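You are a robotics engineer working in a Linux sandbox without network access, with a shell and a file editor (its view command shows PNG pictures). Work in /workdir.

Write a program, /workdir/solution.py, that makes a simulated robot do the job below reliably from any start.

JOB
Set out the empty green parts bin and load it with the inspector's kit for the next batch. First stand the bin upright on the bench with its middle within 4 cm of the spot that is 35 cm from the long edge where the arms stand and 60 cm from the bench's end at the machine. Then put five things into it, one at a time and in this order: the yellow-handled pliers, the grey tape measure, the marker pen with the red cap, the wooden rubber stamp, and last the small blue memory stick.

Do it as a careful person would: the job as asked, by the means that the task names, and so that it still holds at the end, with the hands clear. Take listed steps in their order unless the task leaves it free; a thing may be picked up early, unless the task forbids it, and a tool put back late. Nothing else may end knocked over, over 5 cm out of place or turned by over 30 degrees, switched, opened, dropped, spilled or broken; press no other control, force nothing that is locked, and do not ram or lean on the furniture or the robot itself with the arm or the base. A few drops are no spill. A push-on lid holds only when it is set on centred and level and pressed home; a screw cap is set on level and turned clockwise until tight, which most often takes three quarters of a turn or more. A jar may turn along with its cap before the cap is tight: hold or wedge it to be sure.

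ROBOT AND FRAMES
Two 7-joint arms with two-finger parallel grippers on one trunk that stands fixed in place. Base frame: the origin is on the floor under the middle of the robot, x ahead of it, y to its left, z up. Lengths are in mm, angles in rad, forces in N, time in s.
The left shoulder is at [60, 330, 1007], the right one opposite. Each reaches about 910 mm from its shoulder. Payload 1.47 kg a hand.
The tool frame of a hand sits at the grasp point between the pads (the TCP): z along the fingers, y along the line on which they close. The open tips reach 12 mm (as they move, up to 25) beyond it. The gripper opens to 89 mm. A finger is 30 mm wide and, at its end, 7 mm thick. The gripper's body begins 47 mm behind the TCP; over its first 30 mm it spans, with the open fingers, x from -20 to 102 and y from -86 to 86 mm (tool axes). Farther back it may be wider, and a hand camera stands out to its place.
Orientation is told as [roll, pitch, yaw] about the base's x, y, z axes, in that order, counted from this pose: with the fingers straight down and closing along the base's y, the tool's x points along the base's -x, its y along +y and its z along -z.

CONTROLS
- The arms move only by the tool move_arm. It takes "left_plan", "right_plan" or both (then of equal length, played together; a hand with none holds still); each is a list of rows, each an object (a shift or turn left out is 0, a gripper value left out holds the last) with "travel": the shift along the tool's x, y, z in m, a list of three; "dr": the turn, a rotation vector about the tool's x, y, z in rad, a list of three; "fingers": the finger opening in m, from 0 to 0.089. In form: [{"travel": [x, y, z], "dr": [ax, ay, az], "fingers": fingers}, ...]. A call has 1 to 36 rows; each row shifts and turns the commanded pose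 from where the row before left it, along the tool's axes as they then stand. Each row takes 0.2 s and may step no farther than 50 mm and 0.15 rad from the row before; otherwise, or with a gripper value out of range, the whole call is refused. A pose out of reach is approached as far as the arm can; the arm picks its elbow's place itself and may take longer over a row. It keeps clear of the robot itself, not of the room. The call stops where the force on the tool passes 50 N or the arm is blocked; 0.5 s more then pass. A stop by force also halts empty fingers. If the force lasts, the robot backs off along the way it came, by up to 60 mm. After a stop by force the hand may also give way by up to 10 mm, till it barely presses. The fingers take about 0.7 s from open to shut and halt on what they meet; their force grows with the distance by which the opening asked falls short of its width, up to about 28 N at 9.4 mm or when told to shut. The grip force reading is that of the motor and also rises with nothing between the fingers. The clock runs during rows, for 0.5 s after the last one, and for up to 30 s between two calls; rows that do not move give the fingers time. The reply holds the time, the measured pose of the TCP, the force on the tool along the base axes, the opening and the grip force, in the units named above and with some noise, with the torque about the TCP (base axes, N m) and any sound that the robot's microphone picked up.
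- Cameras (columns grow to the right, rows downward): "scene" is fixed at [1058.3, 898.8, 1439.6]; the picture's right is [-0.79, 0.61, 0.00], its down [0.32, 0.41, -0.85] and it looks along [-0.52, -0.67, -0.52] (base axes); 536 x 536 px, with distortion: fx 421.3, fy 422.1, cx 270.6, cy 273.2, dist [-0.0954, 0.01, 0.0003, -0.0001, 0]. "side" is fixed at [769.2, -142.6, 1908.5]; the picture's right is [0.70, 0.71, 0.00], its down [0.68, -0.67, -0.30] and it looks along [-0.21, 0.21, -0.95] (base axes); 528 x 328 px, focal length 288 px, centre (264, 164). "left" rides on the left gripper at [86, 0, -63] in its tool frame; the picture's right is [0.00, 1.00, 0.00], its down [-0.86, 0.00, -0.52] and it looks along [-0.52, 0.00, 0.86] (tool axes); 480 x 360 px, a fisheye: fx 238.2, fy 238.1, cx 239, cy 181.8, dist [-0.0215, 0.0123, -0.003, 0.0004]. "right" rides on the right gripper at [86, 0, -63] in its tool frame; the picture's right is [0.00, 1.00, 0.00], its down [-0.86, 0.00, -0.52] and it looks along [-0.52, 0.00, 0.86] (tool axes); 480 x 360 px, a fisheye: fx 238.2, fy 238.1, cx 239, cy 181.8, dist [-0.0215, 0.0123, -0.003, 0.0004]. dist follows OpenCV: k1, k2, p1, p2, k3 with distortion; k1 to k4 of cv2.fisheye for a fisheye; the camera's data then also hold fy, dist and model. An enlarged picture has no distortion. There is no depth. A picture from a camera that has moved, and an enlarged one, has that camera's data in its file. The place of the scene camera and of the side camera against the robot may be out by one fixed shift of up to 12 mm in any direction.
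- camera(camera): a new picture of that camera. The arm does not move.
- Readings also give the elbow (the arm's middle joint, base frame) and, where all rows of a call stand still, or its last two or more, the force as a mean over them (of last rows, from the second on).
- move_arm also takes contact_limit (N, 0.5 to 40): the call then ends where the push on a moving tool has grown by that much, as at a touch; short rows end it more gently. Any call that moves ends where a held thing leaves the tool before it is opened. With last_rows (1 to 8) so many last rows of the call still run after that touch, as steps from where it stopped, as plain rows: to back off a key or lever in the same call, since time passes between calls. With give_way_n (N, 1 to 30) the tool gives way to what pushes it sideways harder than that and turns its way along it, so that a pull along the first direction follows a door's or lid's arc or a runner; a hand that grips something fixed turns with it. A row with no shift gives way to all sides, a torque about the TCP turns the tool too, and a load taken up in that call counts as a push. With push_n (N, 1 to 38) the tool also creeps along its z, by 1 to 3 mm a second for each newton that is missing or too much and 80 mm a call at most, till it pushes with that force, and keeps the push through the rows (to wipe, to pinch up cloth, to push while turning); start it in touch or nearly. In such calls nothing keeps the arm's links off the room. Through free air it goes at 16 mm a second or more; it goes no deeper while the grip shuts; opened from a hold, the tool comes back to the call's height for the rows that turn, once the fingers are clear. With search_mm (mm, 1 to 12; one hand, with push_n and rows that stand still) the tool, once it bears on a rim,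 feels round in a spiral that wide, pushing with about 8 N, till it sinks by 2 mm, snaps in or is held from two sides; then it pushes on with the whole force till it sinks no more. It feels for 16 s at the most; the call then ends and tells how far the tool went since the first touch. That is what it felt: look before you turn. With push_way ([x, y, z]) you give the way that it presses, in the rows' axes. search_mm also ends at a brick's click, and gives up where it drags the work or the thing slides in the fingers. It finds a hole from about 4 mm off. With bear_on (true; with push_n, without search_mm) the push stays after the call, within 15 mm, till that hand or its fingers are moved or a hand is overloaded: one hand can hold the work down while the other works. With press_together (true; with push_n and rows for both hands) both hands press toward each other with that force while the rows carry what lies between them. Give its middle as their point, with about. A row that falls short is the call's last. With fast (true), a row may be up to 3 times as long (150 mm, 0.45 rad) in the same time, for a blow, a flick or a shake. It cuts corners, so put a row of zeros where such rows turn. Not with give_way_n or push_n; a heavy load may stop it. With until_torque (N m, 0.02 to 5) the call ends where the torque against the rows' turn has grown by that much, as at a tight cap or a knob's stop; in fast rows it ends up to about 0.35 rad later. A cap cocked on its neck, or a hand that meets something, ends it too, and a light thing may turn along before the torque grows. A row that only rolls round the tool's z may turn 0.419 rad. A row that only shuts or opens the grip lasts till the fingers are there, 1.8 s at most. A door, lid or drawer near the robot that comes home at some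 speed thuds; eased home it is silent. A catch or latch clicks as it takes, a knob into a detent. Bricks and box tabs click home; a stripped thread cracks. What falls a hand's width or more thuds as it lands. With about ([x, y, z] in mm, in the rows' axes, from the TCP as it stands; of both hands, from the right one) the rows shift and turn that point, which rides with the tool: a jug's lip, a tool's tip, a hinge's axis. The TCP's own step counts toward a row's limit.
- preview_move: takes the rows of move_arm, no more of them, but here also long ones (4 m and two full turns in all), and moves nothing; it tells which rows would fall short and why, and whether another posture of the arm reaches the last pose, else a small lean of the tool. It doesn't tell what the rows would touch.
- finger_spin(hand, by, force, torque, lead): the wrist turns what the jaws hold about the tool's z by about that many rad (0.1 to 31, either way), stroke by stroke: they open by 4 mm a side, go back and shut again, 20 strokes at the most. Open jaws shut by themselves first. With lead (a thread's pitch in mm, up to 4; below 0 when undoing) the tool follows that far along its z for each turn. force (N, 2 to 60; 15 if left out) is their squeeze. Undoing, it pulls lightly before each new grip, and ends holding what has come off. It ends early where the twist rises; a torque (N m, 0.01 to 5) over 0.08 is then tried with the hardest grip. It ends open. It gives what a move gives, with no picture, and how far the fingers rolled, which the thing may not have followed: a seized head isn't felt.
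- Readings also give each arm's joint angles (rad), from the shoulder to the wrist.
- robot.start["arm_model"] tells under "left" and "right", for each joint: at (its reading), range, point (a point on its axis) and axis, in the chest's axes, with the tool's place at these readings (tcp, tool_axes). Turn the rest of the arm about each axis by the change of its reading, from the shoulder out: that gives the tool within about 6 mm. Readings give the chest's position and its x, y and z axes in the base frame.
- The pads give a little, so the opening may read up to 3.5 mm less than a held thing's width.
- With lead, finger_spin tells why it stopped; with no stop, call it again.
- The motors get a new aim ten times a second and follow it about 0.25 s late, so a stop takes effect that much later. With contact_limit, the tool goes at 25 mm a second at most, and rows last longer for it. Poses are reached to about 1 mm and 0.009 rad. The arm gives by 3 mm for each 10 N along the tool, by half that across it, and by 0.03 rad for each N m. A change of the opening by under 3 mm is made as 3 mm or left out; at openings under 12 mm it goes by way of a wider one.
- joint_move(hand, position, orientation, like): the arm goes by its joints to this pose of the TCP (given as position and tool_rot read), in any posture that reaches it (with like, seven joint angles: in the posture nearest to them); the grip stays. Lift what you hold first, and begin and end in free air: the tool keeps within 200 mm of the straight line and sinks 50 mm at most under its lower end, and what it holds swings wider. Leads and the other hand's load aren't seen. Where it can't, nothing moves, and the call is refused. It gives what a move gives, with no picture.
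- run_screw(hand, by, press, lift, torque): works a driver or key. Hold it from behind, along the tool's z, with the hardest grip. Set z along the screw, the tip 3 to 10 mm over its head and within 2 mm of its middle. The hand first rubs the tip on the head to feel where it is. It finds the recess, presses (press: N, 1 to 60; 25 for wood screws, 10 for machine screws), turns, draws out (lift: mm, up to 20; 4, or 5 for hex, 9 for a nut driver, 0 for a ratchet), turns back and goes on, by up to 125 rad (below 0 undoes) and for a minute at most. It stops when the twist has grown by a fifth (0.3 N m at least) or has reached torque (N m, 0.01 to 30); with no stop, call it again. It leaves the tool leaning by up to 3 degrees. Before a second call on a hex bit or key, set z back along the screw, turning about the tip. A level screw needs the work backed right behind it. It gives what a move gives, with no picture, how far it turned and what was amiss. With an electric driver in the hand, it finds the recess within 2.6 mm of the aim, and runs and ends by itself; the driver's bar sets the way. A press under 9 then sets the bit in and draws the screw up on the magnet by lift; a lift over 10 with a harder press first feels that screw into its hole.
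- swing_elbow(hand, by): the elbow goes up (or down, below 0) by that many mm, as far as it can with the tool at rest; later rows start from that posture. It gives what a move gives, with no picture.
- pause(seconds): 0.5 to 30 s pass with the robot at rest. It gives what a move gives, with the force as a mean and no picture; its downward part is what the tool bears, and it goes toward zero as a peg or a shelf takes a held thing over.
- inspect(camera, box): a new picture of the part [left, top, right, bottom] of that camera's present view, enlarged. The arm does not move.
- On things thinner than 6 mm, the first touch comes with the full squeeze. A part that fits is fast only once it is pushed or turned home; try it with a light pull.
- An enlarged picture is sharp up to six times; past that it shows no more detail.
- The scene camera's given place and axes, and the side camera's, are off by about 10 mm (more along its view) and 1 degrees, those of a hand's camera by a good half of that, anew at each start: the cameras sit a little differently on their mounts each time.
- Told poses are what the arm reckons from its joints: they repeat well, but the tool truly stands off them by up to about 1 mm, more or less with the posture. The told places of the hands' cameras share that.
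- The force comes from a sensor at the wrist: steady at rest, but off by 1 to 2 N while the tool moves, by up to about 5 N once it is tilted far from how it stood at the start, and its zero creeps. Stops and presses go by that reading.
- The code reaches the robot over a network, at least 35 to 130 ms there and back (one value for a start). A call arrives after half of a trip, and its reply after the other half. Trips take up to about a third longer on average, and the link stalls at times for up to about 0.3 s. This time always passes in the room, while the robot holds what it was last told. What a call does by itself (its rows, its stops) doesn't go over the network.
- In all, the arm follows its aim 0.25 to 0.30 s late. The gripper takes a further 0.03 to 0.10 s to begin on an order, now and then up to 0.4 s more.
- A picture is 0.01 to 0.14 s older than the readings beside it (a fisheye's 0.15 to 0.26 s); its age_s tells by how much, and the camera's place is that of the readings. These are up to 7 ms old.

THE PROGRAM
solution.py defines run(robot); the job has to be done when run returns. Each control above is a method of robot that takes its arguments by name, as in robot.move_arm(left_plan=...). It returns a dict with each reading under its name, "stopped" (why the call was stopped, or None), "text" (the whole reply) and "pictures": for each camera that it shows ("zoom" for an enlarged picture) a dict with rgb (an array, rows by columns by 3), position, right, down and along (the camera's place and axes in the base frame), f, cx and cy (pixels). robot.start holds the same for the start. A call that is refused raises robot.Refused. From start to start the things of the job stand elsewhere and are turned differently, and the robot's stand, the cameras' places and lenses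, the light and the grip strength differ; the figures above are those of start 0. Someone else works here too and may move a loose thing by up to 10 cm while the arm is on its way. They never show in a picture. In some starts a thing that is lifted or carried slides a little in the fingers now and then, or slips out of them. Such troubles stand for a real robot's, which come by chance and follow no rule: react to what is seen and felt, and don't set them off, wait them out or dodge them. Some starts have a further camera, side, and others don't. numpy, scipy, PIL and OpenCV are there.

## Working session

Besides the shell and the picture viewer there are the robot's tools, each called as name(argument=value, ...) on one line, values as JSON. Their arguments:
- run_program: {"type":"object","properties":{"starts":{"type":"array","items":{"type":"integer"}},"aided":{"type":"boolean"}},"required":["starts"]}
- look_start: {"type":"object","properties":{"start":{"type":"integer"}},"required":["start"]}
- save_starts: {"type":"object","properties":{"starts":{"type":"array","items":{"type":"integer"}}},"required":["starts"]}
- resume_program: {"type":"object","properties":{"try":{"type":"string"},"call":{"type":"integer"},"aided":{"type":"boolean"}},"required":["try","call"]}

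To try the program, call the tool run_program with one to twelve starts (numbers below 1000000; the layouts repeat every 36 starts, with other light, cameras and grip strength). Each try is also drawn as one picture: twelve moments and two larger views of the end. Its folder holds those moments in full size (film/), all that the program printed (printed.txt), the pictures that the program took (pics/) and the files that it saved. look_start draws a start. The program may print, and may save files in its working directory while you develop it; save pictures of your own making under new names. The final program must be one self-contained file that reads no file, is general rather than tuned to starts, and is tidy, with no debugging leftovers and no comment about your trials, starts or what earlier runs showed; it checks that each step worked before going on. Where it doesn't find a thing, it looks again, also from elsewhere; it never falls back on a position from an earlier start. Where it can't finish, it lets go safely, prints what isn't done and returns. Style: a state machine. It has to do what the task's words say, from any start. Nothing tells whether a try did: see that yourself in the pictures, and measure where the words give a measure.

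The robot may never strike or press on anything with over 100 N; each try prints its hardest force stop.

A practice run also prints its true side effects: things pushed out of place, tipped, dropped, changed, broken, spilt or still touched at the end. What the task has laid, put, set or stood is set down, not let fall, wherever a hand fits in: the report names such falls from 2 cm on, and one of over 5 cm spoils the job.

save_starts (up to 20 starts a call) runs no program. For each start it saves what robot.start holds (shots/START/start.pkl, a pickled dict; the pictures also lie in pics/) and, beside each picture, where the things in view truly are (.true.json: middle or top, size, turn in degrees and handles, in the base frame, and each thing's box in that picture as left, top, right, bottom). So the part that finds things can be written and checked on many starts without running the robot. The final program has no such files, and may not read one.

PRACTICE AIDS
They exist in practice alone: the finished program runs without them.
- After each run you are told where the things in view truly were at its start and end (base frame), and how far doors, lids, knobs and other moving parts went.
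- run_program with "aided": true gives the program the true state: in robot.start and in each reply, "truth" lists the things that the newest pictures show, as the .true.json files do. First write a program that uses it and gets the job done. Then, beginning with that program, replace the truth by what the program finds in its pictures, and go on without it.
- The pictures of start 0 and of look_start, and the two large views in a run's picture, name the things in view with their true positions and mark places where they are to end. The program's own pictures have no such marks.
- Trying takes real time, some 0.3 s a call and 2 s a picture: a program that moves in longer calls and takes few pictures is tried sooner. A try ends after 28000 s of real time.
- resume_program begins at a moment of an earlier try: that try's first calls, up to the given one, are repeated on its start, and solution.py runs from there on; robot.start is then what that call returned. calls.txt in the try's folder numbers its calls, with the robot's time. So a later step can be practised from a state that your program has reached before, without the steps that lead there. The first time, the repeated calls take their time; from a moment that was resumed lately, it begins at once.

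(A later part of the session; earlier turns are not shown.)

```bash
cd /workdir/dev; cat src/10_geometry.py
```

```text
"""Stand the green parts bin on its spot and load it with the inspector's kit.

The hand cameras measure the bench and fit shape models to the things. A planner picks, for each
carry, a grip and a place that are in reach and clear, by way of a rest on the bench where one
carry can't do it. A state machine runs the carries and checks each of them.
Lengths are in mm, angles in rad, and poses are 4 x 4 matrices in the base frame.
"""
from collections import Counter
from contextlib import suppress
from copy import copy
from dataclasses import dataclass, field, replace
from enum import Enum, auto
from functools import lru_cache, partial
from itertools import product

import cv2
import numpy as np
from scipy.ndimage import gaussian_filter1d, map_coordinates, maximum_filter1d
from scipy.spatial.transform import Rotation
from scipy.stats import theilslopes

# ---------------------------------------------------------------- the job

BIN, PLIERS, TAPE, PEN, STAMP, STICK = (
    "parts bin", "pliers", "tape measure", "marker pen", "rubber stamp", "memory stick")
KIT = (PLIERS, TAPE, PEN, STAMP, STICK)
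SPOT_FROM_EDGE, SPOT_FROM_END, SPOT_TOLERANCE = 350.0, 600.0, 40.0

# ---------------------------------------------------------------- poses

X, Y, Z = np.eye(3)
FINGERS_DOWN = np.diag([1.0, -1.0, -1.0])  # tool x ahead
TOLD_ZERO = np.diag([-1.0, 1.0, -1.0])  # the tool's axes at a told orientation of zero


def unit(v):
    return v / np.linalg.norm(v, axis=-1, keepdims=True)


def wrap(angle):
    return (angle + np.pi) % (2 * np.pi) - np.pi


def turn(axis, angle):
    """Rotation matrices about an axis, for one angle or many."""
    return Rotation.from_rotvec(np.multiply.outer(angle, axis)).as_matrix()


def vector(x, y, z):
    return np.stack(np.broadcast_arrays(x, y, z), -1).astype(float)


def pose(rotation=np.eye(3), position=np.zeros(3)):
    rotation, position = np.asarray(rotation), np.asarray(position)
    result = np.zeros(np.broadcast_shapes(rotation.shape[:-2], position.shape[:-1]) + (4, 4))
    result[..., :3, :3], result[..., :3, 3], result[..., 3, 3] = rotation, position, 1.0
    return result


def place(poses, points):
    """Points given in a body's frame, placed by one pose or many."""
    return points @ np.swapaxes(poses[..., :3, :3], -1, -2) + poses[..., None, :3, 3]


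def raised(poses, height):
    return pose(position=vector(0, 0, height)) @ poses


def close(a, b, distance, angle):
    """Whether two poses are within that distance and angle of each other."""
    swing = Rotation.from_matrix(a[:3, :3].T @ b[:3, :3])
    return np.linalg.norm(a[:3, 3] - b[:3, 3]) < distance and swing.magnitude() < angle


def heading(direction):
    return np.arctan2(direction[..., 1], direction[..., 0])


def level(angle):
    """The level direction with this heading."""
    return vector(np.cos(angle), np.sin(angle), 0)


# ---------------------------------------------------------------- shapes

def outline(corners, step=7.0, closed=True):
    """Points along the lines that join the corners."""
    corners = np.asarray(corners, float)
    ends = np.roll(corners, -1, 0) if closed else corners[1:]
    lines = [np.linspace(a, b, int(np.linalg.norm(b - a) / step) + 2) for a, b in zip(corners, ends)]
    return np.unique(np.vstack(lines).round(2), axis=0)


def loft(*rings, step=7.0):
    """Points on the edges of the solid that runs through these rings of corners."""
    lines = [outline(ring, step) for ring in rings]
    lines += [outline(line, step, closed=False) for line in zip(*rings)]
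    return np.unique(np.vstack(lines), axis=0)


def rectangle(x, y, z):
    return [(x[0], y[0], z), (x[1], y[0], z), (x[1], y[1], z), (x[0], y[1], z)]


def block(x, y, z, step=7.0):
    return loft(rectangle(x, y, z[0]), rectangle(x, y, z[1]), step=step)


def ring(axis, centre, radius, count=12):
    """Corners of a circle about the x or z axis."""
    return turn(axis, np.arange(count) * 2 * np.pi / count) @ (Y * radius) + centre


def rod(*sections):
    """A round body along x; each section is (x, y, radius)."""
    return loft(*[ring(X, (x, y, 0), radius) for x, y, radius in sections], step=12.0)


def lathed(*sections):
    """A round body along z; each section is (z, radius)."""
    return loft(*[ring(Z, (0, 0, z), radius, 16) for z, radius in sections], step=12.0)


def mirrored(points):
    return points * (1, -1, 1)


@dataclass(frozen=True)
class Grip:
    """Where the pads close on a thing, in the thing's frame."""
    point: tuple
    axis: tuple  # the line on which the fingers close
    width: float
    low: float  # height of the pads' lowest corner over the support
    slide: float  # how far the grip may shift along the thing
    gap: float = 22.0  # opening beyond the width on the way down
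    round: bool = False  # any level closing line will do
    risk: float = 0.0  # the cost of choosing it
    twist: float = 0.0  # the closing fingers turn the thing by this much


@dataclass(eq=False)
class Form:
    """One way in which a thing is found on a level top: its convex parts and how it is gripped."""
    name: str
    coloured: list  # the parts in the colour that it is known by
    plain: list
    grips: tuple
    rotation: np.ndarray = field(default_factory=lambda: np.eye(3))
    ajar: bool = False  # it has to be pinched shut before it is carried

    def __post_init__(self):
        self.points = np.vstack(self.coloured + self.plain)
        self.length = np.ptp(self.points, axis=0).max()

    def resting(self, x, y, yaw, support):
        """Its pose when it rests on a top of that height."""
        height = support - (self.points @ self.rotation[2]).min()
        return pose(turn(Z, yaw) @ self.rotation, vector(x, y, height))


# The bin's x runs from its low front to its back.
BIN_HALF, BIN_FOOT, BIN_WALL = np.array([116.5, 74.0]), np.array([113.0, 70.5]), 3.0
BIN_HEIGHT, BIN_LIP, BIN_MOUTH = 125.0, 67.0, 65.0
PLIERS_HINGE = np.array([42.0, 0.0, 0.0])


def bin_forms():
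    (a, b), (foot_a, foot_b), top, wall = BIN_HALF, BIN_FOOT, BIN_HEIGHT / 2, BIN_WALL
    lip_a = foot_a + (a - foot_a) * BIN_LIP / BIN_HEIGHT

    def slab(x_foot, y_foot, x_top, y_top, z_top=top):
        return loft(rectangle(x_foot, y_foot, -top), rectangle(x_top, y_top, z_top), step=12.0)

    side = slab((-foot_a, foot_a), (foot_b - wall, foot_b), (-a, a), (b - wall, b))
    post = slab((-foot_a, wall - foot_a), (BIN_MOUTH, foot_b), (-a, wall - a), (BIN_MOUTH, b))
    back = slab((foot_a - wall, foot_a), (-foot_b, foot_b), (a - wall, a), (-b, b))
    lip = slab((-foot_a, wall - foot_a), (-foot_b, foot_b), (-lip_a, wall - lip_a), (-foot_b, foot_b),
               BIN_LIP - top)
    floor = np.vstack([block((-foot_a, foot_a), (-y, y), (-top, wall - top), 20.0) for y in (foot_b, 42, 14)])
    grips = (Grip((0, b - 2, top), Y, wall, 92, 35), Grip((0, 2 - b, top), Y, wall, 92, 35),
             Grip((a - 2, 0, top), X, wall, 90, 12, risk=6))
    return [Form(BIN, [side, mirrored(side), post, mirrored(post), back, lip, floor], [], grips)]


def pliers_forms():
    tail = rod((-85, 20.5, 4.5), (-82, 20.5, 6.0), (-43, 20.5, 6.3))
    neck = rod((-43, 20.5, 6.3), (-13, 18, 7.0), (10, 14.5, 7.4), (17, 14, 6.3))
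    shank = rod((17, 13, 5), (31, 7, 5))
    jaw = block((31, 68), (-12.5, 0), (-7.5, 7.5))
    nose = block((68, 87), (-9, 0), (-6, 6))
    by_handles, by_jaws = Grip((-10, 0, 0), Y, 50, 1.5, 9), Grip((66, 0, 0), Y, 24, 2, 3, gap=50)

    def spread(angle):
        half = [(part - PLIERS_HINGE) @ turn(Z, angle) + PLIERS_HINGE for part in (tail, neck, shank, jaw, nose)]
        both = [side for part in half for side in (part, mirrored(part))]
        return Form(PLIERS, both[:4], both[4:], (by_jaws if angle else by_handles,), ajar=angle > 0)

    return [spread(angle) for angle in (0, 0.12, 0.18, 0.24, 0.3, 0.36)]


def tape_forms():
    arc = [(34 * np.cos(angle), 33.5 * np.sin(angle)) for angle in np.linspace(0, np.pi, 13)]
    profile = arc + [(-35.5, -30), (-33, -33.5), (33, -33.5), (35.5, -30)]
    case = loft(*[[(x, y, z) for x, z in profile] for y in (-15.5, 15.5)], step=10.0)
    by_faces = Grip((0, 0, 5), Y, 32, 38, 12)
    askew = [replace(by_faces, low=28, gap=45, risk=7, twist=twist) for twist in (0.45, -0.45)]
    return [Form(TAPE, [case], [], (by_faces, *askew, Grip((0, 0, -8), X, 71, 10, 2, risk=3))),
            Form(TAPE, [case], [], (Grip((0, 0, 0), Z, 67, 8, 3), Grip((0, 0, -5), X, 70, 8, 3)), turn(X, np.pi / 2))]


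def pen_forms():
    cap = rod((20, 0, 9), (63, 0, 9), (67.5, 0, 6.5))
    end = rod((-67.5, 0, 8), (-59, 0, 8.3))
    barrel = rod((-59, 0, 8.5), (20, 0, 8.5))
    return [Form(PEN, [cap, end], [barrel], (Grip((0, 0, 0), Y, 17, 2, 30),))]


def stamp_forms():
    sole = block((-30, 30), (-14, 14), (-39, -34))
    foot = block((-31, 31), (-15, 15), (-34, -20))
    neck = lathed((-20, 7.5), (-2, 7))
    knob = lathed((-2, 7), (8, 10), (17, 14.5), (25, 16), (32, 13.5), (37, 8), (39, 2))
    parts = [foot, neck, knob]
    on_side = (Grip((24, 0, -29), Z, 20, 6, 3), Grip((-24, 0, -29), Z, 20, 6, 3), Grip((0, 0, 22), X, 32, 3, 2))
    on_end = (Grip((0, 0, -25), Y, 30, 12, 4), Grip((0, 0, 23), Y, 32, 3, 2))
    return [Form(STAMP, parts, [sole], (Grip((0, 0, 24), Y, 32, 51, 0, round=True),)),
            Form(STAMP, parts, [sole], on_side, turn(X, np.pi / 2)),
            Form(STAMP, parts, [sole], on_end, turn(Y, np.radians(109)))]


def stick_forms():
    """Its colour doesn't tell at which end the plug is, so there is room for one at each."""
    body = block((-22.5, 22.5), (-8.7, 8.7), (-4.5, 4.5))
    plug = block((22.5, 35.5), (-6, 6), (-2.3, 2.3))
    by_ends = Grip((0, 0, 0), X, 58, 1.5, 1, gap=31, risk=3)
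    return [Form(STICK, [body], [plug, -plug], (Grip((0, 0, 0), Y, 18, 1.5, 9), by_ends)),
            Form(STICK, [body], [plug, -plug], (Grip((0, 0, 0), Z, 9, 2, 9), by_ends), turn(X, np.pi / 2))]


# The first form of each thing is its usual one.
FORMS = {BIN: bin_forms(), PLIERS: pliers_forms(), TAPE: tape_forms(), PEN: pen_forms(),
         STAMP: stamp_forms(), STICK: stick_forms()}
COLOUR = {BIN: "green", PLIERS: "yellow", TAPE: "dark", PEN: "red", STAMP: "wood", STICK: "blue"}
WEIGHT = {BIN: 3.3, PLIERS: 2.1, TAPE: 2.0, PEN: 0.3, STAMP: 0.5, STICK: 0.1}  # N
STANDING = (TAPE, STAMP)  # these topple if they are set down askew
HEAP = {PEN: 14.0, STICK: 14.0}  # how high over the bin's floor these come to lie on the pliers


@dataclass
class Thing:
    form: Form
    pose: np.ndarray

    @property
    def name(self):
        return self.form.name

    @property
    def centre(self):
        return self.pose[:3, 3]

    @property
    def yaw(self):
        return heading(self.pose[:3, :3] @ self.form.rotation[0])

    @property
    def points(self):
        return place(self.pose, self.form.points)

    @property
    def parts(self):
        return [place(self.pose, part) for part in self.form.coloured + self.form.plain]

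    @property
    def solid(self):
        """The parts that a hand must keep clear of: all but the bin's floor."""
        return self.parts[:-1] if self.name == BIN else self.parts

    @property
    def upright(self):
        """The form in which it is loaded: the stick goes in as it lies."""
        return self.form if self.name == STICK else FORMS[self.name][0]

    def at(self, new_pose):
        return Thing(self.form, new_pose)

    def encloses(self, point):
        """Whether this is the bin, and the point lies over its floor."""
        return self.name == BIN and (np.abs((point - self.centre) @ self.pose[:3, :2]) < BIN_FOOT).all()

    def matches(self, other, distance, angle):
        """Whether the other lies in the same way, within that distance and angle."""
        return self.form is other.form and close(self.pose, other.pose, distance, angle)


# ---------------------------------------------------------------- the arms

SHOULDER = {"left": np.array([60.0, 330.0, 1007.0]), "right": np.array([60.0, -330.0, 1007.0])}
WRIST_BACK, WRIST_OFFSET, WRIST_REACH, WRIST_NEAREST, WRIST_RADIUS = 247.0, 76.0, 647.0, 290.0, 55.0
SPIN_LIMIT = 2.85
FULL_OPEN, PAD_HALF, PAD_LENGTH = 89.0, 15.5, 40.0
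CAMERA_PLACE, CAMERA_LEAN = np.array([86.0, 0.0, -63.0]), 0.542
PALM_EDGE = np.array([[22.0, -30.0, -47.0], [22.0, 30.0, -47.0]])


def distance_from(side, points):
    """The level distance from a shoulder."""
    return np.linalg.norm((points - SHOULDER[side])[..., :2], axis=-1)


def link_angle(opening):
    return np.arcsin((opening / 2 - 9) / 55)


def tip_depth(opening):
    """How far the finger tips reach beyond the TCP."""
    return 55 * np.cos(link_angle(opening)) - 29.6


@lru_cache(maxsize=None)
def hand_parts(opening):
    """Convex parts of the hand in the tool frame; the first two are the pads."""
    half, tip, angle = opening / 2, tip_depth(opening), link_angle(opening)

    def knuckle(radius, lead):
        return 35 + radius * np.sin(angle + lead), -91 + radius * np.cos(angle + lead)

    def section(z, x, y):
        return [(sx * a, sy * b, z) for sx, sy, order in ((1, 1, 1), (-1, 1, -1), (-1, -1, 1), (1, -1, -1))
                for a, b in ((x, y - 12), (x - 9, y))[::order]]

    pad = block((-PAD_HALF, PAD_HALF), (half, half + 7), (tip - PAD_LENGTH, tip), 10.0)
    backing = block((-8, 8), (half + 7, half + 14), (tip - PAD_LENGTH, tip - 8), 10.0)
    side_view = [(half + 4, tip - 42), (half + 17, tip - 42), knuckle(60, 0.1), knuckle(56.5, 0.49), (45, -85), (14, -70)]
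    linkage = loft(*[[(x, y, z) for y, z in side_view] for x in (-8, 8)], step=9.0)
    body = loft(section(-47, 22, 46), section(-55, 25, 52), section(-100, 31, 51), section(-147, 38, 46), step=10.0)
    flange = loft(ring(Z, (0, 0, -150), 40, 10), ring(Z, (0, 0, -290), 42, 10), step=30.0)
    camera = block((75, 109), (-12, 12), (-98, -65), 12.0)
    bracket = outline([(35, 0, -118), (80, 0, -88), (35, 0, -125)], 12.0)
    back_box = block((-57, -34), (-16, 16), (-119, -82), 10.0)
    return [pad, mirrored(pad), backing, mirrored(backing), linkage, mirrored(linkage), body, flange,
            camera, bracket, back_box]


@lru_cache(maxsize=None)
def hand_points(opening):
    return np.vstack(hand_parts(opening))


def wrist_of(side, tools):
    """Where the wrist joint stands when the arm reaches out for these tool poses."""
    along = tools[..., :3, 2]
    back = tools[..., :3, 3] - WRIST_BACK * along
    out = back - SHOULDER[side]
    return back - WRIST_OFFSET * unit(out - along * (out * along).sum(-1, keepdims=True))


def reach_left(side, tools):
    """How far the wrist is from the end of its reach."""
    distance = np.linalg.norm(wrist_of(side, tools) - SHOULDER[side], axis=-1)
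    return np.minimum(WRIST_REACH - distance, distance - WRIST_NEAREST)


def lean_and_spin(side, tools):
    """The tool's lean from straight down (a rotation vector) and its spin from 'camera outward'."""
    along = tools[..., :3, 2]
    axis = np.cross(-Z, along)
    sine = np.linalg.norm(axis, axis=-1, keepdims=True) + 1e-9
    lean = axis / sine * np.arctan2(sine, -along[..., 2:])
    upright = np.swapaxes(Rotation.from_rotvec(lean).as_matrix(), -1, -2) @ tools[..., :3, :3]
    return lean, wrap(heading(upright[..., 0]) - heading(tools[..., :3, 3] - SHOULDER[side]))


def tool_pose(side, position, lean, spin):
    yaw = heading(position - SHOULDER[side]) + spin
    return pose(Rotation.from_rotvec(lean).as_matrix() @ turn(Z, yaw) @ FINGERS_DOWN, position)


def within_reach(side, tools):
    """The poses, drawn in toward the shoulder where they are out of reach."""
    for _ in range(4):
        out = wrist_of(side, tools) - SHOULDER[side]
        excess = np.maximum(np.linalg.norm(out, axis=-1, keepdims=True) - WRIST_REACH + 2, 0)
        tools = pose(position=-excess * unit(out * (1, 1, 0))) @ tools
    return tools


class Obstacles:
    """Things as upright prisms, so that what is clear of them can also rise straight up."""

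    def __init__(self, parts):
        rows = []
        for part in parts:
            (x, y), (length, width), angle = cv2.minAreaRect(part[:, :2].astype(np.float32))
            rows.append((x, y, np.cos(np.radians(angle)), np.sin(np.radians(angle)), length / 2, width / 2, part[:, 2].max()))
        self.prisms = np.array(rows, np.float32).reshape(-1, 7)

    def clearance(self, points, far=40.0):
        """The least distance of each set of points from the prisms: below 0 inside, at most `far`."""
        x, y, z = (np.ascontiguousarray(points[..., i], np.float32) for i in range(3))
        least = np.full(x.shape[:-1], far)
        lowest = z.reshape(-1, z.shape[-1]).min(0)
        middles, spans = self.prisms[:, :2], np.hypot(self.prisms[:, 4:5], self.prisms[:, 5:6]) + far
        near = ((middles + spans > (x.min(), y.min())) & (middles - spans < (x.max(), y.max()))).all(1)
        for cx, cy, cos, sin, length, width, top in self.prisms[near & (self.prisms[:, 6] + far > lowest.min())]:
            low = lowest < top + far
            dx, dy = x[..., low] - cx, y[..., low] - cy
            a, b, c = np.abs(dx * cos + dy * sin) - length, np.abs(dy * cos - dx * sin) - width, z[..., low] - top
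            outside = np.sqrt(np.maximum(a, 0) ** 2 + np.maximum(b, 0) ** 2 + np.maximum(c, 0) ** 2)
            least = np.minimum(least, (outside + np.minimum(np.maximum(np.maximum(a, b), c), 0)).min(-1))
        return least
```

```bash
cd /workdir/dev; cat src/25_world.py src/50_eyes.py
```

```text
# ---------------------------------------------------------------- what is known of the bench

COMFORTABLE_BIN, FARTHEST_BIN = 820.0, 850.0  # from the loading arm's shoulder
SPOT_LEEWAY = 28.0  # how much of the spot's tolerance may be spent on bringing the bin into reach
BIN_ASKEW = -0.1  # from facing the loading arm's shoulder


@dataclass
class Bench:
    top: float
    corner: np.ndarray  # where the arms' edge meets the machine's end
    yaw: float

    def to_base(self, from_edge, from_end):
        return self.corner + vector(from_edge, from_end, 0) @ turn(Z, self.yaw).T

    @property
    def spot(self):
        return self.to_base(SPOT_FROM_EDGE, SPOT_FROM_END)

    @property
    def rest_zone(self):
        """The bounds in x and y of the strip along the arms' edge where things may be rested."""
        return list(zip(self.to_base(40, 150)[:2], self.to_base(330, 900)[:2]))

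    def room(self, points):
        """How far each set of points keeps from the bench's edges."""
        return ((points - self.corner) @ turn(Z, self.yaw))[..., :2].min((-1, -2))

    def holds(self, points, margin=0.0):
        return self.room(points[..., None, :]) > margin

    def in_reach(self, points):
        """Whether the points lie over the part of the bench that the arms work on."""
        nearest = np.min([distance_from(side, points) for side in SHOULDER], 0)
        return self.holds(points) & (nearest < 1000) & (points[..., 1] < SHOULDER["left"][1] + 250)

    def support(self, name, point, others):
        """The height at which a thing comes to rest under a point: on the top, or in the bin."""
        return self.top + any(other.encloses(point) for other in others) * (BIN_WALL + HEAP.get(name, 0))

    @property
    def machine(self):
        return place(pose(turn(Z, self.yaw), self.corner), block((-600, 1200), (-500, 0), (0, 1200), 2000.0))


@dataclass
class World:
    """The bench and the things as last seen."""
    bench: Bench = None
    things: dict = field(default_factory=dict)
    loader: str = None  # the arm that loads the bin
    loaded: set = field(default_factory=set)
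    doubted: set = field(default_factory=set)  # things that may no longer be where they were seen
    fallen: set = field(default_factory=set)  # things that have slipped, and not been set down since
    clutter: list = field(default_factory=list)  # outlines of what else stands on the bench
    shunned: list = field(default_factory=list)  # tool poses on the way to which the hand met something

    def in_bin(self, name):
        return name in self.loaded

    def over_bin(self, point):
        return any(thing.encloses(point) for thing in self.things.values())

    def update(self, thing):
        """Note where a thing is; what lies in the bin goes along with it."""
        if thing.name == BIN and BIN in self.things:
            shift = thing.pose @ np.linalg.inv(self.things[BIN].pose)
            self.things.update({name: self.things[name].at(shift @ self.things[name].pose)
                                for name in self.loaded})
        elif thing.name != BIN:
            self.loaded = self.loaded | {thing.name} if self.over_bin(thing.centre) else self.loaded - {thing.name}
        self.things[thing.name] = thing

    def choose_loader(self):
        """The arm that loads the bin: one that reaches well into it, and then the one nearer to the kit."""
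        def cost(side):
            too_far = max(distance_from(side, self.bench.spot) - SPOT_LEEWAY - FARTHEST_BIN, 0)
            return 200 * too_far + max(distance_from(side, self.things[name].centre) for name in KIT)

        self.loader = min(SHOULDER, key=cost)

    def bin_target(self):
        """The bin on its spot, with its low front to the loading arm."""
        yaw = heading(self.bench.spot - SHOULDER[self.loader])
        nearer = np.clip(distance_from(self.loader, self.bench.spot) - COMFORTABLE_BIN, 0, SPOT_LEEWAY)
        x, y, _ = self.bench.spot - nearer * level(yaw)
        form = FORMS[BIN][0]
        return Thing(form, form.resting(x, y, yaw + BIN_ASKEW, self.bench.top))

    def with_bin_placed(self):
        """A copy in which the bin stands on its spot and the other things where they are."""
        later = replace(self, things=dict(self.things))
        later.update(self.bin_target())
        return later

    def riding_with(self, name):
        """A thing and what is carried along with it."""
        return [name] + [other for other in KIT if name == BIN and self.in_bin(other)]

    def others(self, *names):
        return [thing for name, thing in self.things.items() if name not in names]

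    def obstacles(self, without=(), extra=()):
        parts = [part for thing in self.others(*without) for part in thing.solid]
        return Obstacles([*parts, *extra, *self.clutter, self.bench.machine])
# ---------------------------------------------------------------- looking

# Stations from which the bench is seen; the first four make the survey.
LOOKOUTS = ((560, 0.0, 1060, -1.72, 0.1), (640, 0.15, 1060, 0, 0.5), (720, 0.3, 1000, 0, 0.8),
            (560, 0.33, 1060, 1.72, 0.1), (620, 0.55, 1040, 0, 0.4), (680, -0.05, 1000, 0, 0.55))
OVERHEAD = 330.0  # the camera's height over the bench for a look at one thing
SEEN, GLIMPSED = 0.6, 0.4  # the least agreement for a clear sight of a thing, and for a poor one
CLOSE_BY = 450.0
MOST_FALSE_ALARMS = 2


def overhead(side, target, top):
    """The tool pose from which the hand's camera looks down on a place."""
    radius, bearing = distance_from(side, target), heading(target - SHOULDER[side])
    rotation = turn(Z, bearing) @ FINGERS_DOWN @ turn(Y, np.interp(radius, (450, 720), (0, CAMERA_LEAN)))
    camera = SHOULDER[side] * (1, 1, 0) + max(radius, 640) * level(bearing) + (top + OVERHEAD) * Z
    return within_reach(side, pose(rotation, camera - rotation @ CAMERA_PLACE))


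def best_of(results):
    return max(results, key=lambda result: result[0], default=(0.0, None))[1]


class Eyes:
    """Keeps the world up to date by the hands' cameras."""

    def __init__(self, world, arms):
        self.world, self.arms = world, arms
        self.casts, self.mounts = {}, {}
        self.false_alarms = Counter()
        self.obscure = set()  # things of which no clear sight is to be had where they lie

    def view(self, side):
        view = View(side, *self.arms[side].picture(), self.casts[side])
        view.bound_by(self.world.bench)
        return view.remounted(self.mounts)

    def survey(self, lookouts):
        """Measure the bench, the cameras' true places and what stands on the bench. Tells whether the bench showed."""
        views = []
        for side, arm in self.arms.items():
            shots = []
            for lookout in lookouts:
                self.arms.go(side, station(side, *lookout))
                shots.append(arm.picture())
            self.casts[side] = colour_cast([shot[0] for shot in shots])
            views += [View(side, *shot, self.casts[side]) for shot in shots]
        bench = bench_at(views, bench_height(views) - 8)  # most of the detail is a little above the top
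        for _ in range(2):
            if bench:
                self.mounts, rise = calibrate(views, self.glimpse_all(views, bench, 0.25))
                views = [view.remounted(self.mounts) for view in views]
                bench = bench_at(views, bench.top + rise)
        if not bench:
            return False
        things = self.glimpse_all(views, bench, GLIMPSED)
        self.world.bench, self.world.clutter = bench, clutter(views, bench, things)
        for thing in things:
            self.world.update(thing)
        self.world.doubted = set(FORMS) - set(self.world.things)
        return True

    @staticmethod
    def glimpse_all(views, bench, least):
        for view in views:
            view.bound_by(bench)
        things = []
        for name in FORMS:
            thing = best_of(result for result in find(name, views, bench, things) if result[0] > least)
            things += [thing] if thing else []
        return things

    def recognise(self, name, view):
        """Note where a thing is, if the view shows it well enough. Returns it, or None."""
        world, believed = self.world, self.world.things.get(name)

        def seen(score, thing):
            excused = world.over_bin(thing.centre) or (name in self.obscure and doubt(thing) < 0.15)
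            return score > (GLIMPSED if excused and name != BIN else SEEN) and np.linalg.norm(thing.centre - view.eye) < CLOSE_BY

        def doubt(thing):
            return np.linalg.norm(thing.centre - believed.centre) / 1500 if believed else 0

        results = find(name, [view], world.bench, world.others(name), believed)
        thing = best_of((score - doubt(thing), thing) for score, thing in results if seen(score, thing))
        if thing:
            world.update(thing)
            world.doubted.discard(name)
        return thing

    def has_moved(self, thing, view, others):
        """Whether the view shows that a thing is no longer where it was."""
        share = Sighting(thing, view, view.hiding(thing, others)).overlap()[1]
        if share < (0.4 if thing.name == BIN else 0.75) or np.linalg.norm(thing.centre - view.eye) > CLOSE_BY:
            return False
        score, seen = fitted(thing, [view], others)
        return score < 0.3 or not seen.matches(thing, 14, 0.4)

    def look(self, side, name):
        """Look for a thing from where the hand is, and doubt the others that aren't in their places."""
        view, world = self.view(side), self.world
        thing = self.recognise(name, view)
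        if thing and world.in_bin(name):
            self.recognise(BIN, view)
        for other in world.others(name):
            if self.false_alarms[other.name] < MOST_FALSE_ALARMS and self.has_moved(other, view, world.others(other.name)):
                world.doubted.add(other.name)
        return thing

    def bin_has_moved(self, carry):
        """Look past the load at the bin."""
        load = carry.thing.at(self.arms[carry.side].tool @ carry.hold)
        others = self.world.others(BIN, load.name) + [load]
        return (self.false_alarms[BIN] < MOST_FALSE_ALARMS
                and self.has_moved(self.world.things[BIN], self.view(carry.side), others))

    def look_down(self, side, name, target):
        self.arms.go(side, overhead(side, target, self.world.bench.top))
        self.arms[side].open_to(FULL_OPEN)
        return self.look(side, name)

    def search(self, side, name):
        """Go through the lookouts, and look down on each place where a thing may be. Returns it, or None."""
        world, checked = self.world, []
        for lookout in reversed(LOOKOUTS):
            self.arms.go(side, station(side, *lookout))
            for score, glimpse in find(name, [self.view(side)], world.bench, world.others(name)):
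                if score > GLIMPSED and all(np.linalg.norm(glimpse.centre - other) > 80 for other in checked):
                    checked.append(glimpse.centre)
                    thing = self.look_down(side, name, glimpse.centre)
                    if thing:
                        return thing
        return None

    def locate(self, name, first_side):
        """Look down on the place where a thing should be, then search, then make do with a poor sight of it."""
        believed, sides = self.world.things.get(name), sorted(SHOULDER, key=lambda side: side != first_side)
        if believed:
            sides.sort(key=lambda side: max(distance_from(side, believed.centre), 900))

        def look_there():
            return believed and any(self.look_down(side, name, believed.centre) for side in sides)

        self.obscure.discard(name)
        if not look_there() and not any(self.search(side, name) for side in sides):
            self.obscure.add(name)
            look_there()
        return None if name in self.world.doubted else self.world.things[name]
```

```bash
cd /workdir/dev; cat src/20_vision.py src/22_survey.py
```

```text
# ---------------------------------------------------------------- pictures

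# Each colour's range of hue, in degrees, and its least saturation.
HUES = {"red": (-14, 13, 0.3), "wood": (14, 34.5, 0.28), "yellow": (34.5, 65, 0.3),
        "green": (85, 155, 0.17), "blue": (203, 242, 0.3)}
WARMTH = np.float32([1.0, -0.5, -0.5])
CLEAR_CHROMA = 36.0  # a colour this far from grey counts even where glare makes it pale
WIDEST_ANGLE = 1.05  # off a fisheye's axis


def nudge(change):
    """The pose that shifts by the first three numbers and turns by the last three."""
    return pose(Rotation.from_rotvec(change[3:]).as_matrix(), change[:3])


def grown(mask, pixels):
    kernel = cv2.getStructuringElement(cv2.MORPH_ELLIPSE, (2 * pixels + 1, 2 * pixels + 1))
    return cv2.dilate(mask.astype(np.uint8), kernel) > 0


def filled(mask, convex):
    """The patches without their holes, and if they should be convex, without their notches."""
    canvas = np.zeros(mask.shape, np.uint8)
    for contour in cv2.findContours(mask, cv2.RETR_EXTERNAL, cv2.CHAIN_APPROX_SIMPLE)[0]:
        hull = cv2.convexHull(contour)
        notched = convex and cv2.contourArea(hull) < 4 * cv2.contourArea(contour)
        cv2.fillPoly(canvas, [hull if notched else contour], 1)
    return canvas > 0


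def sample(image, pixels, outside=0.0):
    return map_coordinates(image, np.moveaxis(pixels, -1, 0)[::-1], output=float, order=1, cval=outside)


def colour_cast(pictures):
    """A camera's tint, from the bright pixels, which are mostly of the grey bench."""
    pixels = np.vstack([picture["rgb"][::4, ::4].reshape(-1, 3) for picture in pictures]).astype(np.float32)
    pixels = pixels[(pixels.mean(1) > np.median(pixels)) & (pixels.max(1) < 250)]
    return np.median(pixels / pixels.mean(1, keepdims=True), 0)


class View:
    """A picture of a hand's fisheye camera, sorted into colours."""

    def __init__(self, side, picture, tool, opening, cast):
        axes = np.column_stack([picture[axis] for axis in ("right", "down", "along")])
        self.side = side
        self.camera = self.told_camera = pose(axes, picture["position"])
        self.focal, self.middle = np.array([picture["f"], picture["fy"]]), np.array([picture["cx"], picture["cy"]])
        self.lens = np.append(picture["dist"][::-1], 1)
        rgb = np.minimum(picture["rgb"] / cast, 255 / cast.max()).astype(np.float32)
        hsv = cv2.cvtColor(cv2.GaussianBlur(rgb, (0, 0), 0.6), cv2.COLOR_RGB2HSV)
        self.hue, self.saturation, self.brightness = (hsv[..., 0] + 60) % 360 - 60, hsv[..., 1], hsv[..., 2]
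        self.warmth = cv2.GaussianBlur(rgb @ WARMTH, (0, 0), 1.0) / (self.brightness + 8)
        self.grid = np.moveaxis(np.indices(self.hue.shape)[::-1], 0, -1)
        fingers = self.drawn([place(tool, part) for part in hand_parts(float(round(opening)))[:6]])
        self.blind = grown(fingers, 12) | (self.off_axis(self.grid) > WIDEST_ANGLE) | self.behind_palm(tool)
        self.shade = self.brightness / self.background()
        self.logs = np.log(cv2.GaussianBlur(rgb, (0, 0), 0.6) + 8)
        self.off_bench = np.zeros_like(self.blind)
        self.masks, self.edges = {}, {}

    def bound_by(self, bench):
        """Note what lies beyond the bench, where the floor is as dark as the tape."""
        self.off_bench = ~bench.holds(self.on_level(self.grid, bench.top), 5)
        self.masks, self.edges = {}, {}

    @property
    def eye(self):
        return self.camera[:3, 3]

    def remounted(self, mounts):
        """The same view with the camera's told place corrected."""
        view = copy(self)
        view.camera = self.told_camera @ nudge(mounts[self.side])
        return view

    def pixels(self, points):
        local = (points - self.eye) @ self.camera[:3, :3]
        radius = np.hypot(local[..., 0], local[..., 1]) + 1e-9
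        angle = np.arctan2(radius, local[..., 2])
        bent = angle * np.polyval(self.lens, np.minimum(angle, 1.4) ** 2)
        return self.middle + self.focal * local[..., :2] * (bent / radius)[..., None]

    def pixel_size(self, points):
        return np.linalg.norm(points - self.eye, axis=-1) / self.focal[0]

    def off_axis(self, pixels):
        angles = np.linspace(0, 1.4, 100)
        bent = np.linalg.norm((pixels - self.middle) / self.focal, axis=-1)
        return np.interp(bent, angles * np.polyval(self.lens, angles ** 2), angles)

    def on_level(self, pixels, height):
        """Where the pixels' rays meet a level plane; far away for those that don't."""
        angle, around = self.off_axis(pixels), heading((pixels - self.middle) / self.focal)
        rays = (level(around) * np.sin(angle)[..., None] + Z * np.cos(angle)[..., None]) @ self.camera[:3, :3].T
        return self.eye + rays * ((height - self.eye[2]) / np.minimum(rays[..., 2:], -1e-3))

    def at(self, image, points):
        """What an image of this view holds for a grid of points; NaN where they aren't in sight."""
        image = np.where(self.blind, np.nan, image).astype(np.float32)
        return cv2.remap(image, self.pixels(points).astype(np.float32), None, cv2.INTER_LINEAR, borderValue=np.nan)

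    def drawn(self, parts):
        canvas = np.zeros(self.hue.shape, np.uint8)
        for part in parts:
            cv2.fillConvexPoly(canvas, cv2.convexHull((8 * self.pixels(part)).astype(np.int32)), 1, shift=3)
        return canvas.view(bool)

    def behind_palm(self, tool):
        return self.grid[..., 1] > self.pixels(place(tool, PALM_EDGE))[:, 1].min() - 12

    def background(self):
        """The brightness of the grey background, carried on behind what is dark or coloured."""
        small = np.s_[::6, ::6]
        brightness, grey = self.brightness[small], (~self.blind & (self.saturation < 0.07))[small]
        estimate = np.percentile(brightness, 70)
        for _ in range(4):
            weight = (grey & (brightness > 0.72 * estimate)).astype(np.float32) + 1e-6
            estimate = cv2.GaussianBlur(brightness * weight, (0, 0), 5) / cv2.GaussianBlur(weight, (0, 0), 5)
        return cv2.resize(estimate, self.hue.shape[::-1]) + 1

    def mask(self, colour):
        """The patches of a colour. The tape's dark grey differs from a shadow by being a little warm."""
        if colour not in self.masks:
            if colour == "dark":
                found = ((self.shade - 12 * self.warmth < 0.35) & (self.shade < 0.8)
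                         & (self.saturation < 0.28) & ~self.mask_of_hue("green") & ~self.blind & ~self.off_bench)
            else:
                found = self.mask_of_hue(colour)
            self.masks[colour] = filled(cv2.medianBlur(found.astype(np.uint8), 3), colour in ("dark", "blue"))
        return self.masks[colour]

    def mask_of_hue(self, colour):
        first, last, least = HUES[colour]
        chroma = self.saturation * self.brightness
        return (first < self.hue) & (self.hue < last) & (chroma > np.clip(least * self.brightness, 6, CLEAR_CHROMA))

    def edge_distance(self, colour, points):
        """How far the points appear from the edge of a colour's patches: below 0 inside."""
        if colour not in self.edges:
            mask = self.mask(colour)
            inside, outside = (cv2.distanceTransform(m.astype(np.uint8), cv2.DIST_L2, 5) for m in (mask, ~mask))
            self.edges[colour] = np.where(mask, 0.5 - inside, outside - 0.5).clip(-200, 200)
        pixels = np.clip(self.pixels(points), 0, self.grid[-1, -1])
        return sample(self.edges[colour], pixels) * self.pixel_size(points)

    def hiding(self, thing, others):
        """The pixels in which the hand or other things hide this one."""
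        line = thing.centre - self.eye

        def in_front(part):
            along = (part - self.eye) @ unit(line)
            return along[(((part - self.eye) ** 2).sum(1) - along ** 2).argmin()] < np.linalg.norm(line) - 12

        parts = [part for other in others for part in other.solid if thing.name == BIN or in_front(part)]
        return self.blind | grown(self.drawn(parts) | self.off_bench & (thing.name == TAPE), 2)


# ---------------------------------------------------------------- fitting shapes to pictures

def rim(part, eye, step):
    """Points, in their order, on the outline of a convex part as it is seen from the eye."""
    offsets = part - eye
    ahead = unit(offsets[(offsets ** 2).sum(1).argmin()])
    flat = offsets @ np.linalg.svd(ahead[None])[2][1:].T / np.maximum(offsets @ ahead, 1)[:, None]
    order = cv2.convexHull(flat.astype(np.float32), returnPoints=False)[:, 0]
    corners = part[np.append(order, order[0])]
    way = np.append(0, np.cumsum(np.linalg.norm(np.diff(corners, axis=0), axis=1)))
    return np.column_stack([np.interp(np.arange(0, way[-1], step), way, values) for values in corners.T])


@dataclass
class Sighting:
    """A thing in a supposed pose, held against one view."""
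    thing: Thing
    view: View
    hidden: np.ndarray

    def edge_points(self):
        """Points, in the thing's frame, that should lie on the visible edge of its colour."""
        form = self.thing.form
        rims = [rim(part, self.view.eye, form.length / 50) for part in self.thing.parts]
        flat = [self.view.pixels(points) for points in rims]
        corner, size = np.vstack(flat).min(0), np.ptp(np.vstack(flat), axis=0).max()
        flat = [(pixels - corner) * 290 / size + 5 for pixels in flat]
        canvas = np.zeros((300, 300), np.uint8)
        for pixels in flat:
            cv2.fillPoly(canvas, [pixels.round().astype(np.int32)], 1)
        points, pixels = np.vstack(rims[:len(form.coloured)]), np.vstack(flat[:len(form.coloured)])
        inner = sample(cv2.erode(canvas, None, iterations=2), pixels) > 0.5
        unseen = sample(self.hidden, self.view.pixels(points), outside=1.0) > 0
        return place(np.linalg.inv(self.thing.pose), points[~inner & ~unseen])

    def misses(self, points):
        return self.view.edge_distance(COLOUR[self.thing.name], place(self.thing.pose, points))

    def patches(self):
        """Round the thing: where its colour should show, where it does, the pixels, and the share in sight."""
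        parts = [place(self.thing.pose, part) for part in self.thing.form.coloured]
        flat = [self.view.pixels(part) for part in parts]
        share = 1 - np.mean([sample(self.hidden, pixels, outside=1.0).mean() for pixels in flat])
        pixels = np.vstack(flat)
        margin = 0.2 * np.ptp(pixels, axis=0).max() + 2
        (left, top), (right, bottom) = (np.maximum(corner, 0).astype(int)
                                        for corner in (pixels.min(0) - margin, pixels.max(0) + margin))
        box = np.s_[top:bottom, left:right]
        drawn, seen = self.view.drawn(parts)[box], ~self.hidden[box]
        return drawn & seen, self.view.mask(COLOUR[self.thing.name])[box] & seen, self.view.grid[box], share

    def overlap(self):
        """How well the shape and the colour's patches agree, from 0 to 1, and the share in sight."""
        expected, found, _, share = self.patches()
        return (expected & found).sum() / max((expected | found).sum(), 1), share

    def agreement(self):
        """The same, but it also counts how closely the edges meet."""
        overlap, share = self.overlap()
        misses = self.misses(self.edge_points())
        closeness = 1 / (1 + (misses / (1.5 + self.view.pixel_size(self.thing.centre))) ** 2)
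        return (overlap + closeness.sum() / max(len(misses), 1)) / 2, share


def agreement(sightings):
    """How well the views bear a thing out, from 0 to 1; little of it in sight counts against it."""
    values, shares = np.array([sighting.agreement() for sighting in sightings]).T
    return values @ shares ** 2 / max((shares ** 2).sum(), 0.4)


def adjust(arrange, spreads):
    """The changes, each within about its spread, for which the sightings that `arrange` gives fit best."""
    spreads = np.array(spreads, float)
    changes, identity = np.zeros(len(spreads)), np.eye(len(spreads))
    for softness in (12, 8, 5, 3, 2, 2, 2):
        edges = [sighting.edge_points() for sighting in arrange(changes * spreads)]
        misses, *stepped = [np.concatenate([sighting.misses(points) for sighting, points in zip(arrange(trial * spreads), edges)])
                            for trial in (changes, *(changes + 0.02 * identity))]
        slopes = (np.array(stepped) - misses) / 0.02
        weighted = slopes / (softness ** 2 + misses ** 2)
        changes = changes - np.linalg.solve(weighted @ slopes.T + identity, weighted @ misses + changes)
    return changes * spreads


def shifted(thing, x, y, yaw, z=0.0):
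    return thing.at(pose(turn(Z, yaw) @ thing.pose[:3, :3], thing.centre + (x, y, z)))


def sightings_of(thing, views, others):
    """Its sightings in the views that show some of it."""
    sightings = [Sighting(thing, view, view.hiding(thing, others)) for view in views]
    return [sighting for sighting in sightings if sighting.overlap()[1] > 0.15]


def fitted(thing, views, others):
    """How well the thing fits the views at the best place nearby on its support, and the thing there."""
    sightings = sightings_of(thing, views, others)
    if not sightings:
        return 0.0, thing

    def arrange(changes):
        moved = shifted(thing, *changes)
        return [replace(sighting, thing=moved) for sighting in sightings]

    best = arrange(adjust(arrange, (25, 25, 0.4)))
    return agreement(best), best[0].thing


def guesses(name, view, bench, others):
    """Rough poses in which the thing would explain patches of its colour on the bench."""
    form = FORMS[name][0]
    height = bench.top + np.ptp(form.points[:, 2]) / 2
    _, _, stats, middles = cv2.connectedComponentsWithStats((view.mask(COLOUR[name]) & ~view.blind).astype(np.uint8))
    pixels, middles = stats[1:, cv2.CC_STAT_AREA], middles[1:]
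    places = view.on_level(middles, height)
    areas = pixels * view.pixel_size(places) ** 2 / form.length ** 2
    likely = np.flatnonzero(bench.in_reach(places) & (areas > 0.005) & (areas < 2))
    likely = likely[np.argsort(-areas[likely])][:6]
    groups = {(i,) for i in likely[:4]}
    groups |= {tuple(likely[np.linalg.norm(places[likely] - places[i], axis=1) < form.length]) for i in likely}
    found = []
    for group in map(list, groups):
        middle = np.average(middles[group], 0, pixels[group])
        support = bench.support(name, view.on_level(middle, height), others)
        target = view.on_level(middle, height + support - bench.top)
        hidden = view.hiding(Thing(form, pose(position=target)), others)
        for variant, yaw in product(FORMS[name], np.arange(0, 2 * np.pi, np.pi / 10)):
            sighting = Sighting(Thing(variant, variant.resting(*target[:2], yaw, support)), view, hidden)
            expected, _, grid, _ = sighting.patches()
            if expected.any():
                x, y, _ = target - view.on_level(grid[expected].mean(0), target[2])
                sighting.thing = shifted(sighting.thing, x, y, 0)
                overlap, share = sighting.overlap()
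                found.append((overlap * min(2 * share, 1), sighting.thing))
    return found


def find(name, views, bench, others, believed=None):
    """The ways in which the thing may lie on the bench, each with how well it fits the views; the best first."""
    pool = sorted((guess for view in views for guess in guesses(name, view, bench, others)), key=lambda guess: -guess[0])
    tried = []
    for _, thing in pool:
        alike = [other for other in tried if np.linalg.norm(other.centre - thing.centre) < 0.3 * thing.form.length]
        if len(tried) < 14 and len(alike) < 7 and not any(
                other.form is thing.form and abs(wrap(other.yaw - thing.yaw)) < 0.5 for other in alike):
            tried.append(thing)
    results = [fitted(thing, views, others) for thing in tried + [believed] if thing]

    def favour(thing):
        return 0.05 * bool(believed and thing.matches(believed, 15, 0.3)) - 0.02 * (thing.form is not FORMS[name][0])

    results = [(score + favour(thing), thing) for score, thing in results if bench.in_reach(thing.centre)]
    return sorted(results, key=lambda result: -result[0])
# ---------------------------------------------------------------- measuring the bench

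MOUNT_SPREAD = (5.0, 5.0, 5.0, 0.01, 0.01, 0.01)  # how far a hand's camera may sit from its told place
GREYNESS, GREENNESS = np.float32([[1 / 3, 1 / 3, 1 / 3], [-0.5, 1.0, -0.5]])
STEP_REACH = 4  # grid points to each side of an edge


def bench_height(views):
    """The height of the level plane on which the views show the same detail."""
    greys = [view.logs @ GREYNESS for view in views]
    details = [np.clip(cv2.GaussianBlur(grey, (0, 0), 1.5) - cv2.GaussianBlur(grey, (0, 0), 6), -0.2, 0.2)
               for grey in greys]

    def accord(height):
        grid = vector(np.arange(400, 950, 7)[:, None], np.arange(-600, 400, 7), height)
        seen = np.nan_to_num([view.at(detail, grid) for view, detail in zip(views, details)])
        return (seen.sum(0) ** 2).sum() / (seen ** 2).sum()

    return max(np.arange(600.0, 860.0, 5.0), key=accord)


def steps(views, grid, weights, most):
    """How a mix of the colours' logarithms changes along the rows of a grid, in each view that shows it."""
    seen = np.array([view.at(view.logs @ weights, grid) for view in views])
    return np.ma.masked_invalid(seen[..., 2 * STEP_REACH:] - seen[..., :-2 * STEP_REACH]).clip(-most, most)


def bench_at(views, top):
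    """The bench with a top of this height, or None if its edges don't show.

    Its long edge is a step from the dark floor to the bright top; its end is one to the greenish machine.
    """
    xs, ys = np.arange(250.0, 750.0, 2.0), np.arange(-450.0, 450.0, 10.0)
    brighter = steps(views, vector(xs, ys[:, None], top), GREYNESS, 1.0).mean(0).filled(0)
    edge = xs[STEP_REACH + gaussian_filter1d(brighter, 2).argmax(1)]
    slope, offset = theilslopes(edge, ys, method="joint")[:2]
    on_edge = np.abs(edge - offset - slope * ys) < 10
    if on_edge.mean() < 0.4:
        return None
    slope, offset = np.polyfit(ys[on_edge], edge[on_edge], 1)
    frame = pose(turn(Z, -np.arctan(slope)), (offset, 0, top))
    ys = np.arange(-200.0, -900.0, -2.0)
    grid = place(frame, vector(np.arange(30, 450, 8)[:, None], ys, 0))
    greener = np.ma.median(steps(views, grid, GREENNESS, 0.03), 1).mean(0).filled(0)
    other_shade = np.abs(np.ma.median(steps(views, grid, GREYNESS, 0.1), 1)).mean(0).filled(0)
    strength = gaussian_filter1d(greener * np.sqrt(other_shade), 2)
    if strength.max() < 0.0007:
        return None
    return Bench(top, place(frame, vector([0], ys[STEP_REACH + strength.argmax()], 0))[0], heading(frame[:3, 0]))


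def calibrate(views, things):
    """Corrections of each hand's camera and of the bench's height, with which all views agree on the things."""
    sightings = [(index, sighting) for index, thing in enumerate(things)
                 for sighting in sightings_of(thing, views, things[:index] + things[index + 1:])]

    def mounts(changes):
        return dict(zip(SHOULDER, changes[1:13].reshape(2, 6)))

    def arrange(changes):
        moved = [shifted(thing, *change, changes[0]) for thing, change in zip(things, changes[13:].reshape(-1, 3))]
        remounted = {view: view.remounted(mounts(changes)) for view in views}
        return [Sighting(moved[index], remounted[sighting.view], sighting.hidden) for index, sighting in sightings]

    changes = adjust(arrange, (20.0,) + 2 * MOUNT_SPREAD + len(things) * (25.0, 25.0, 0.4))
    return mounts(changes), changes[0]


def clutter(views, bench, things):
    """Outlines, tile by tile, of what else stands on the bench: where all views show something other than its grey."""
    cells = bench.to_base(np.arange(20, 700, 10)[:, None], np.arange(20, 1300, 10))
    heights = np.arange(10, 170, 15)
    shown = []
    for view in views:
        known = grown(view.drawn([part for thing in things for part in thing.parts]), 4)
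        other = np.where(known, np.nan, grown((view.shade < 0.5) | (view.saturation > 0.25), 1))
        shown.append([view.at(other, cells + height * Z) for height in heights])
    seen, taken = np.isfinite(shown).sum(0), np.nansum(shown, 0)
    standing = np.cumprod((seen >= 3) & (taken > 0.8 * seen), 0).sum(0) * bench.in_reach(cells)
    tops = (cells + heights[standing - 1, None] * Z)[standing > 1]
    tiles = np.unique(tops[:, :2] // 50, axis=0, return_inverse=True)[1]
    return [np.vstack([tops[tiles == tile] + (x, y, 0) for x, y in product((-8, 8), repeat=2)]) for tile in set(tiles)]
```

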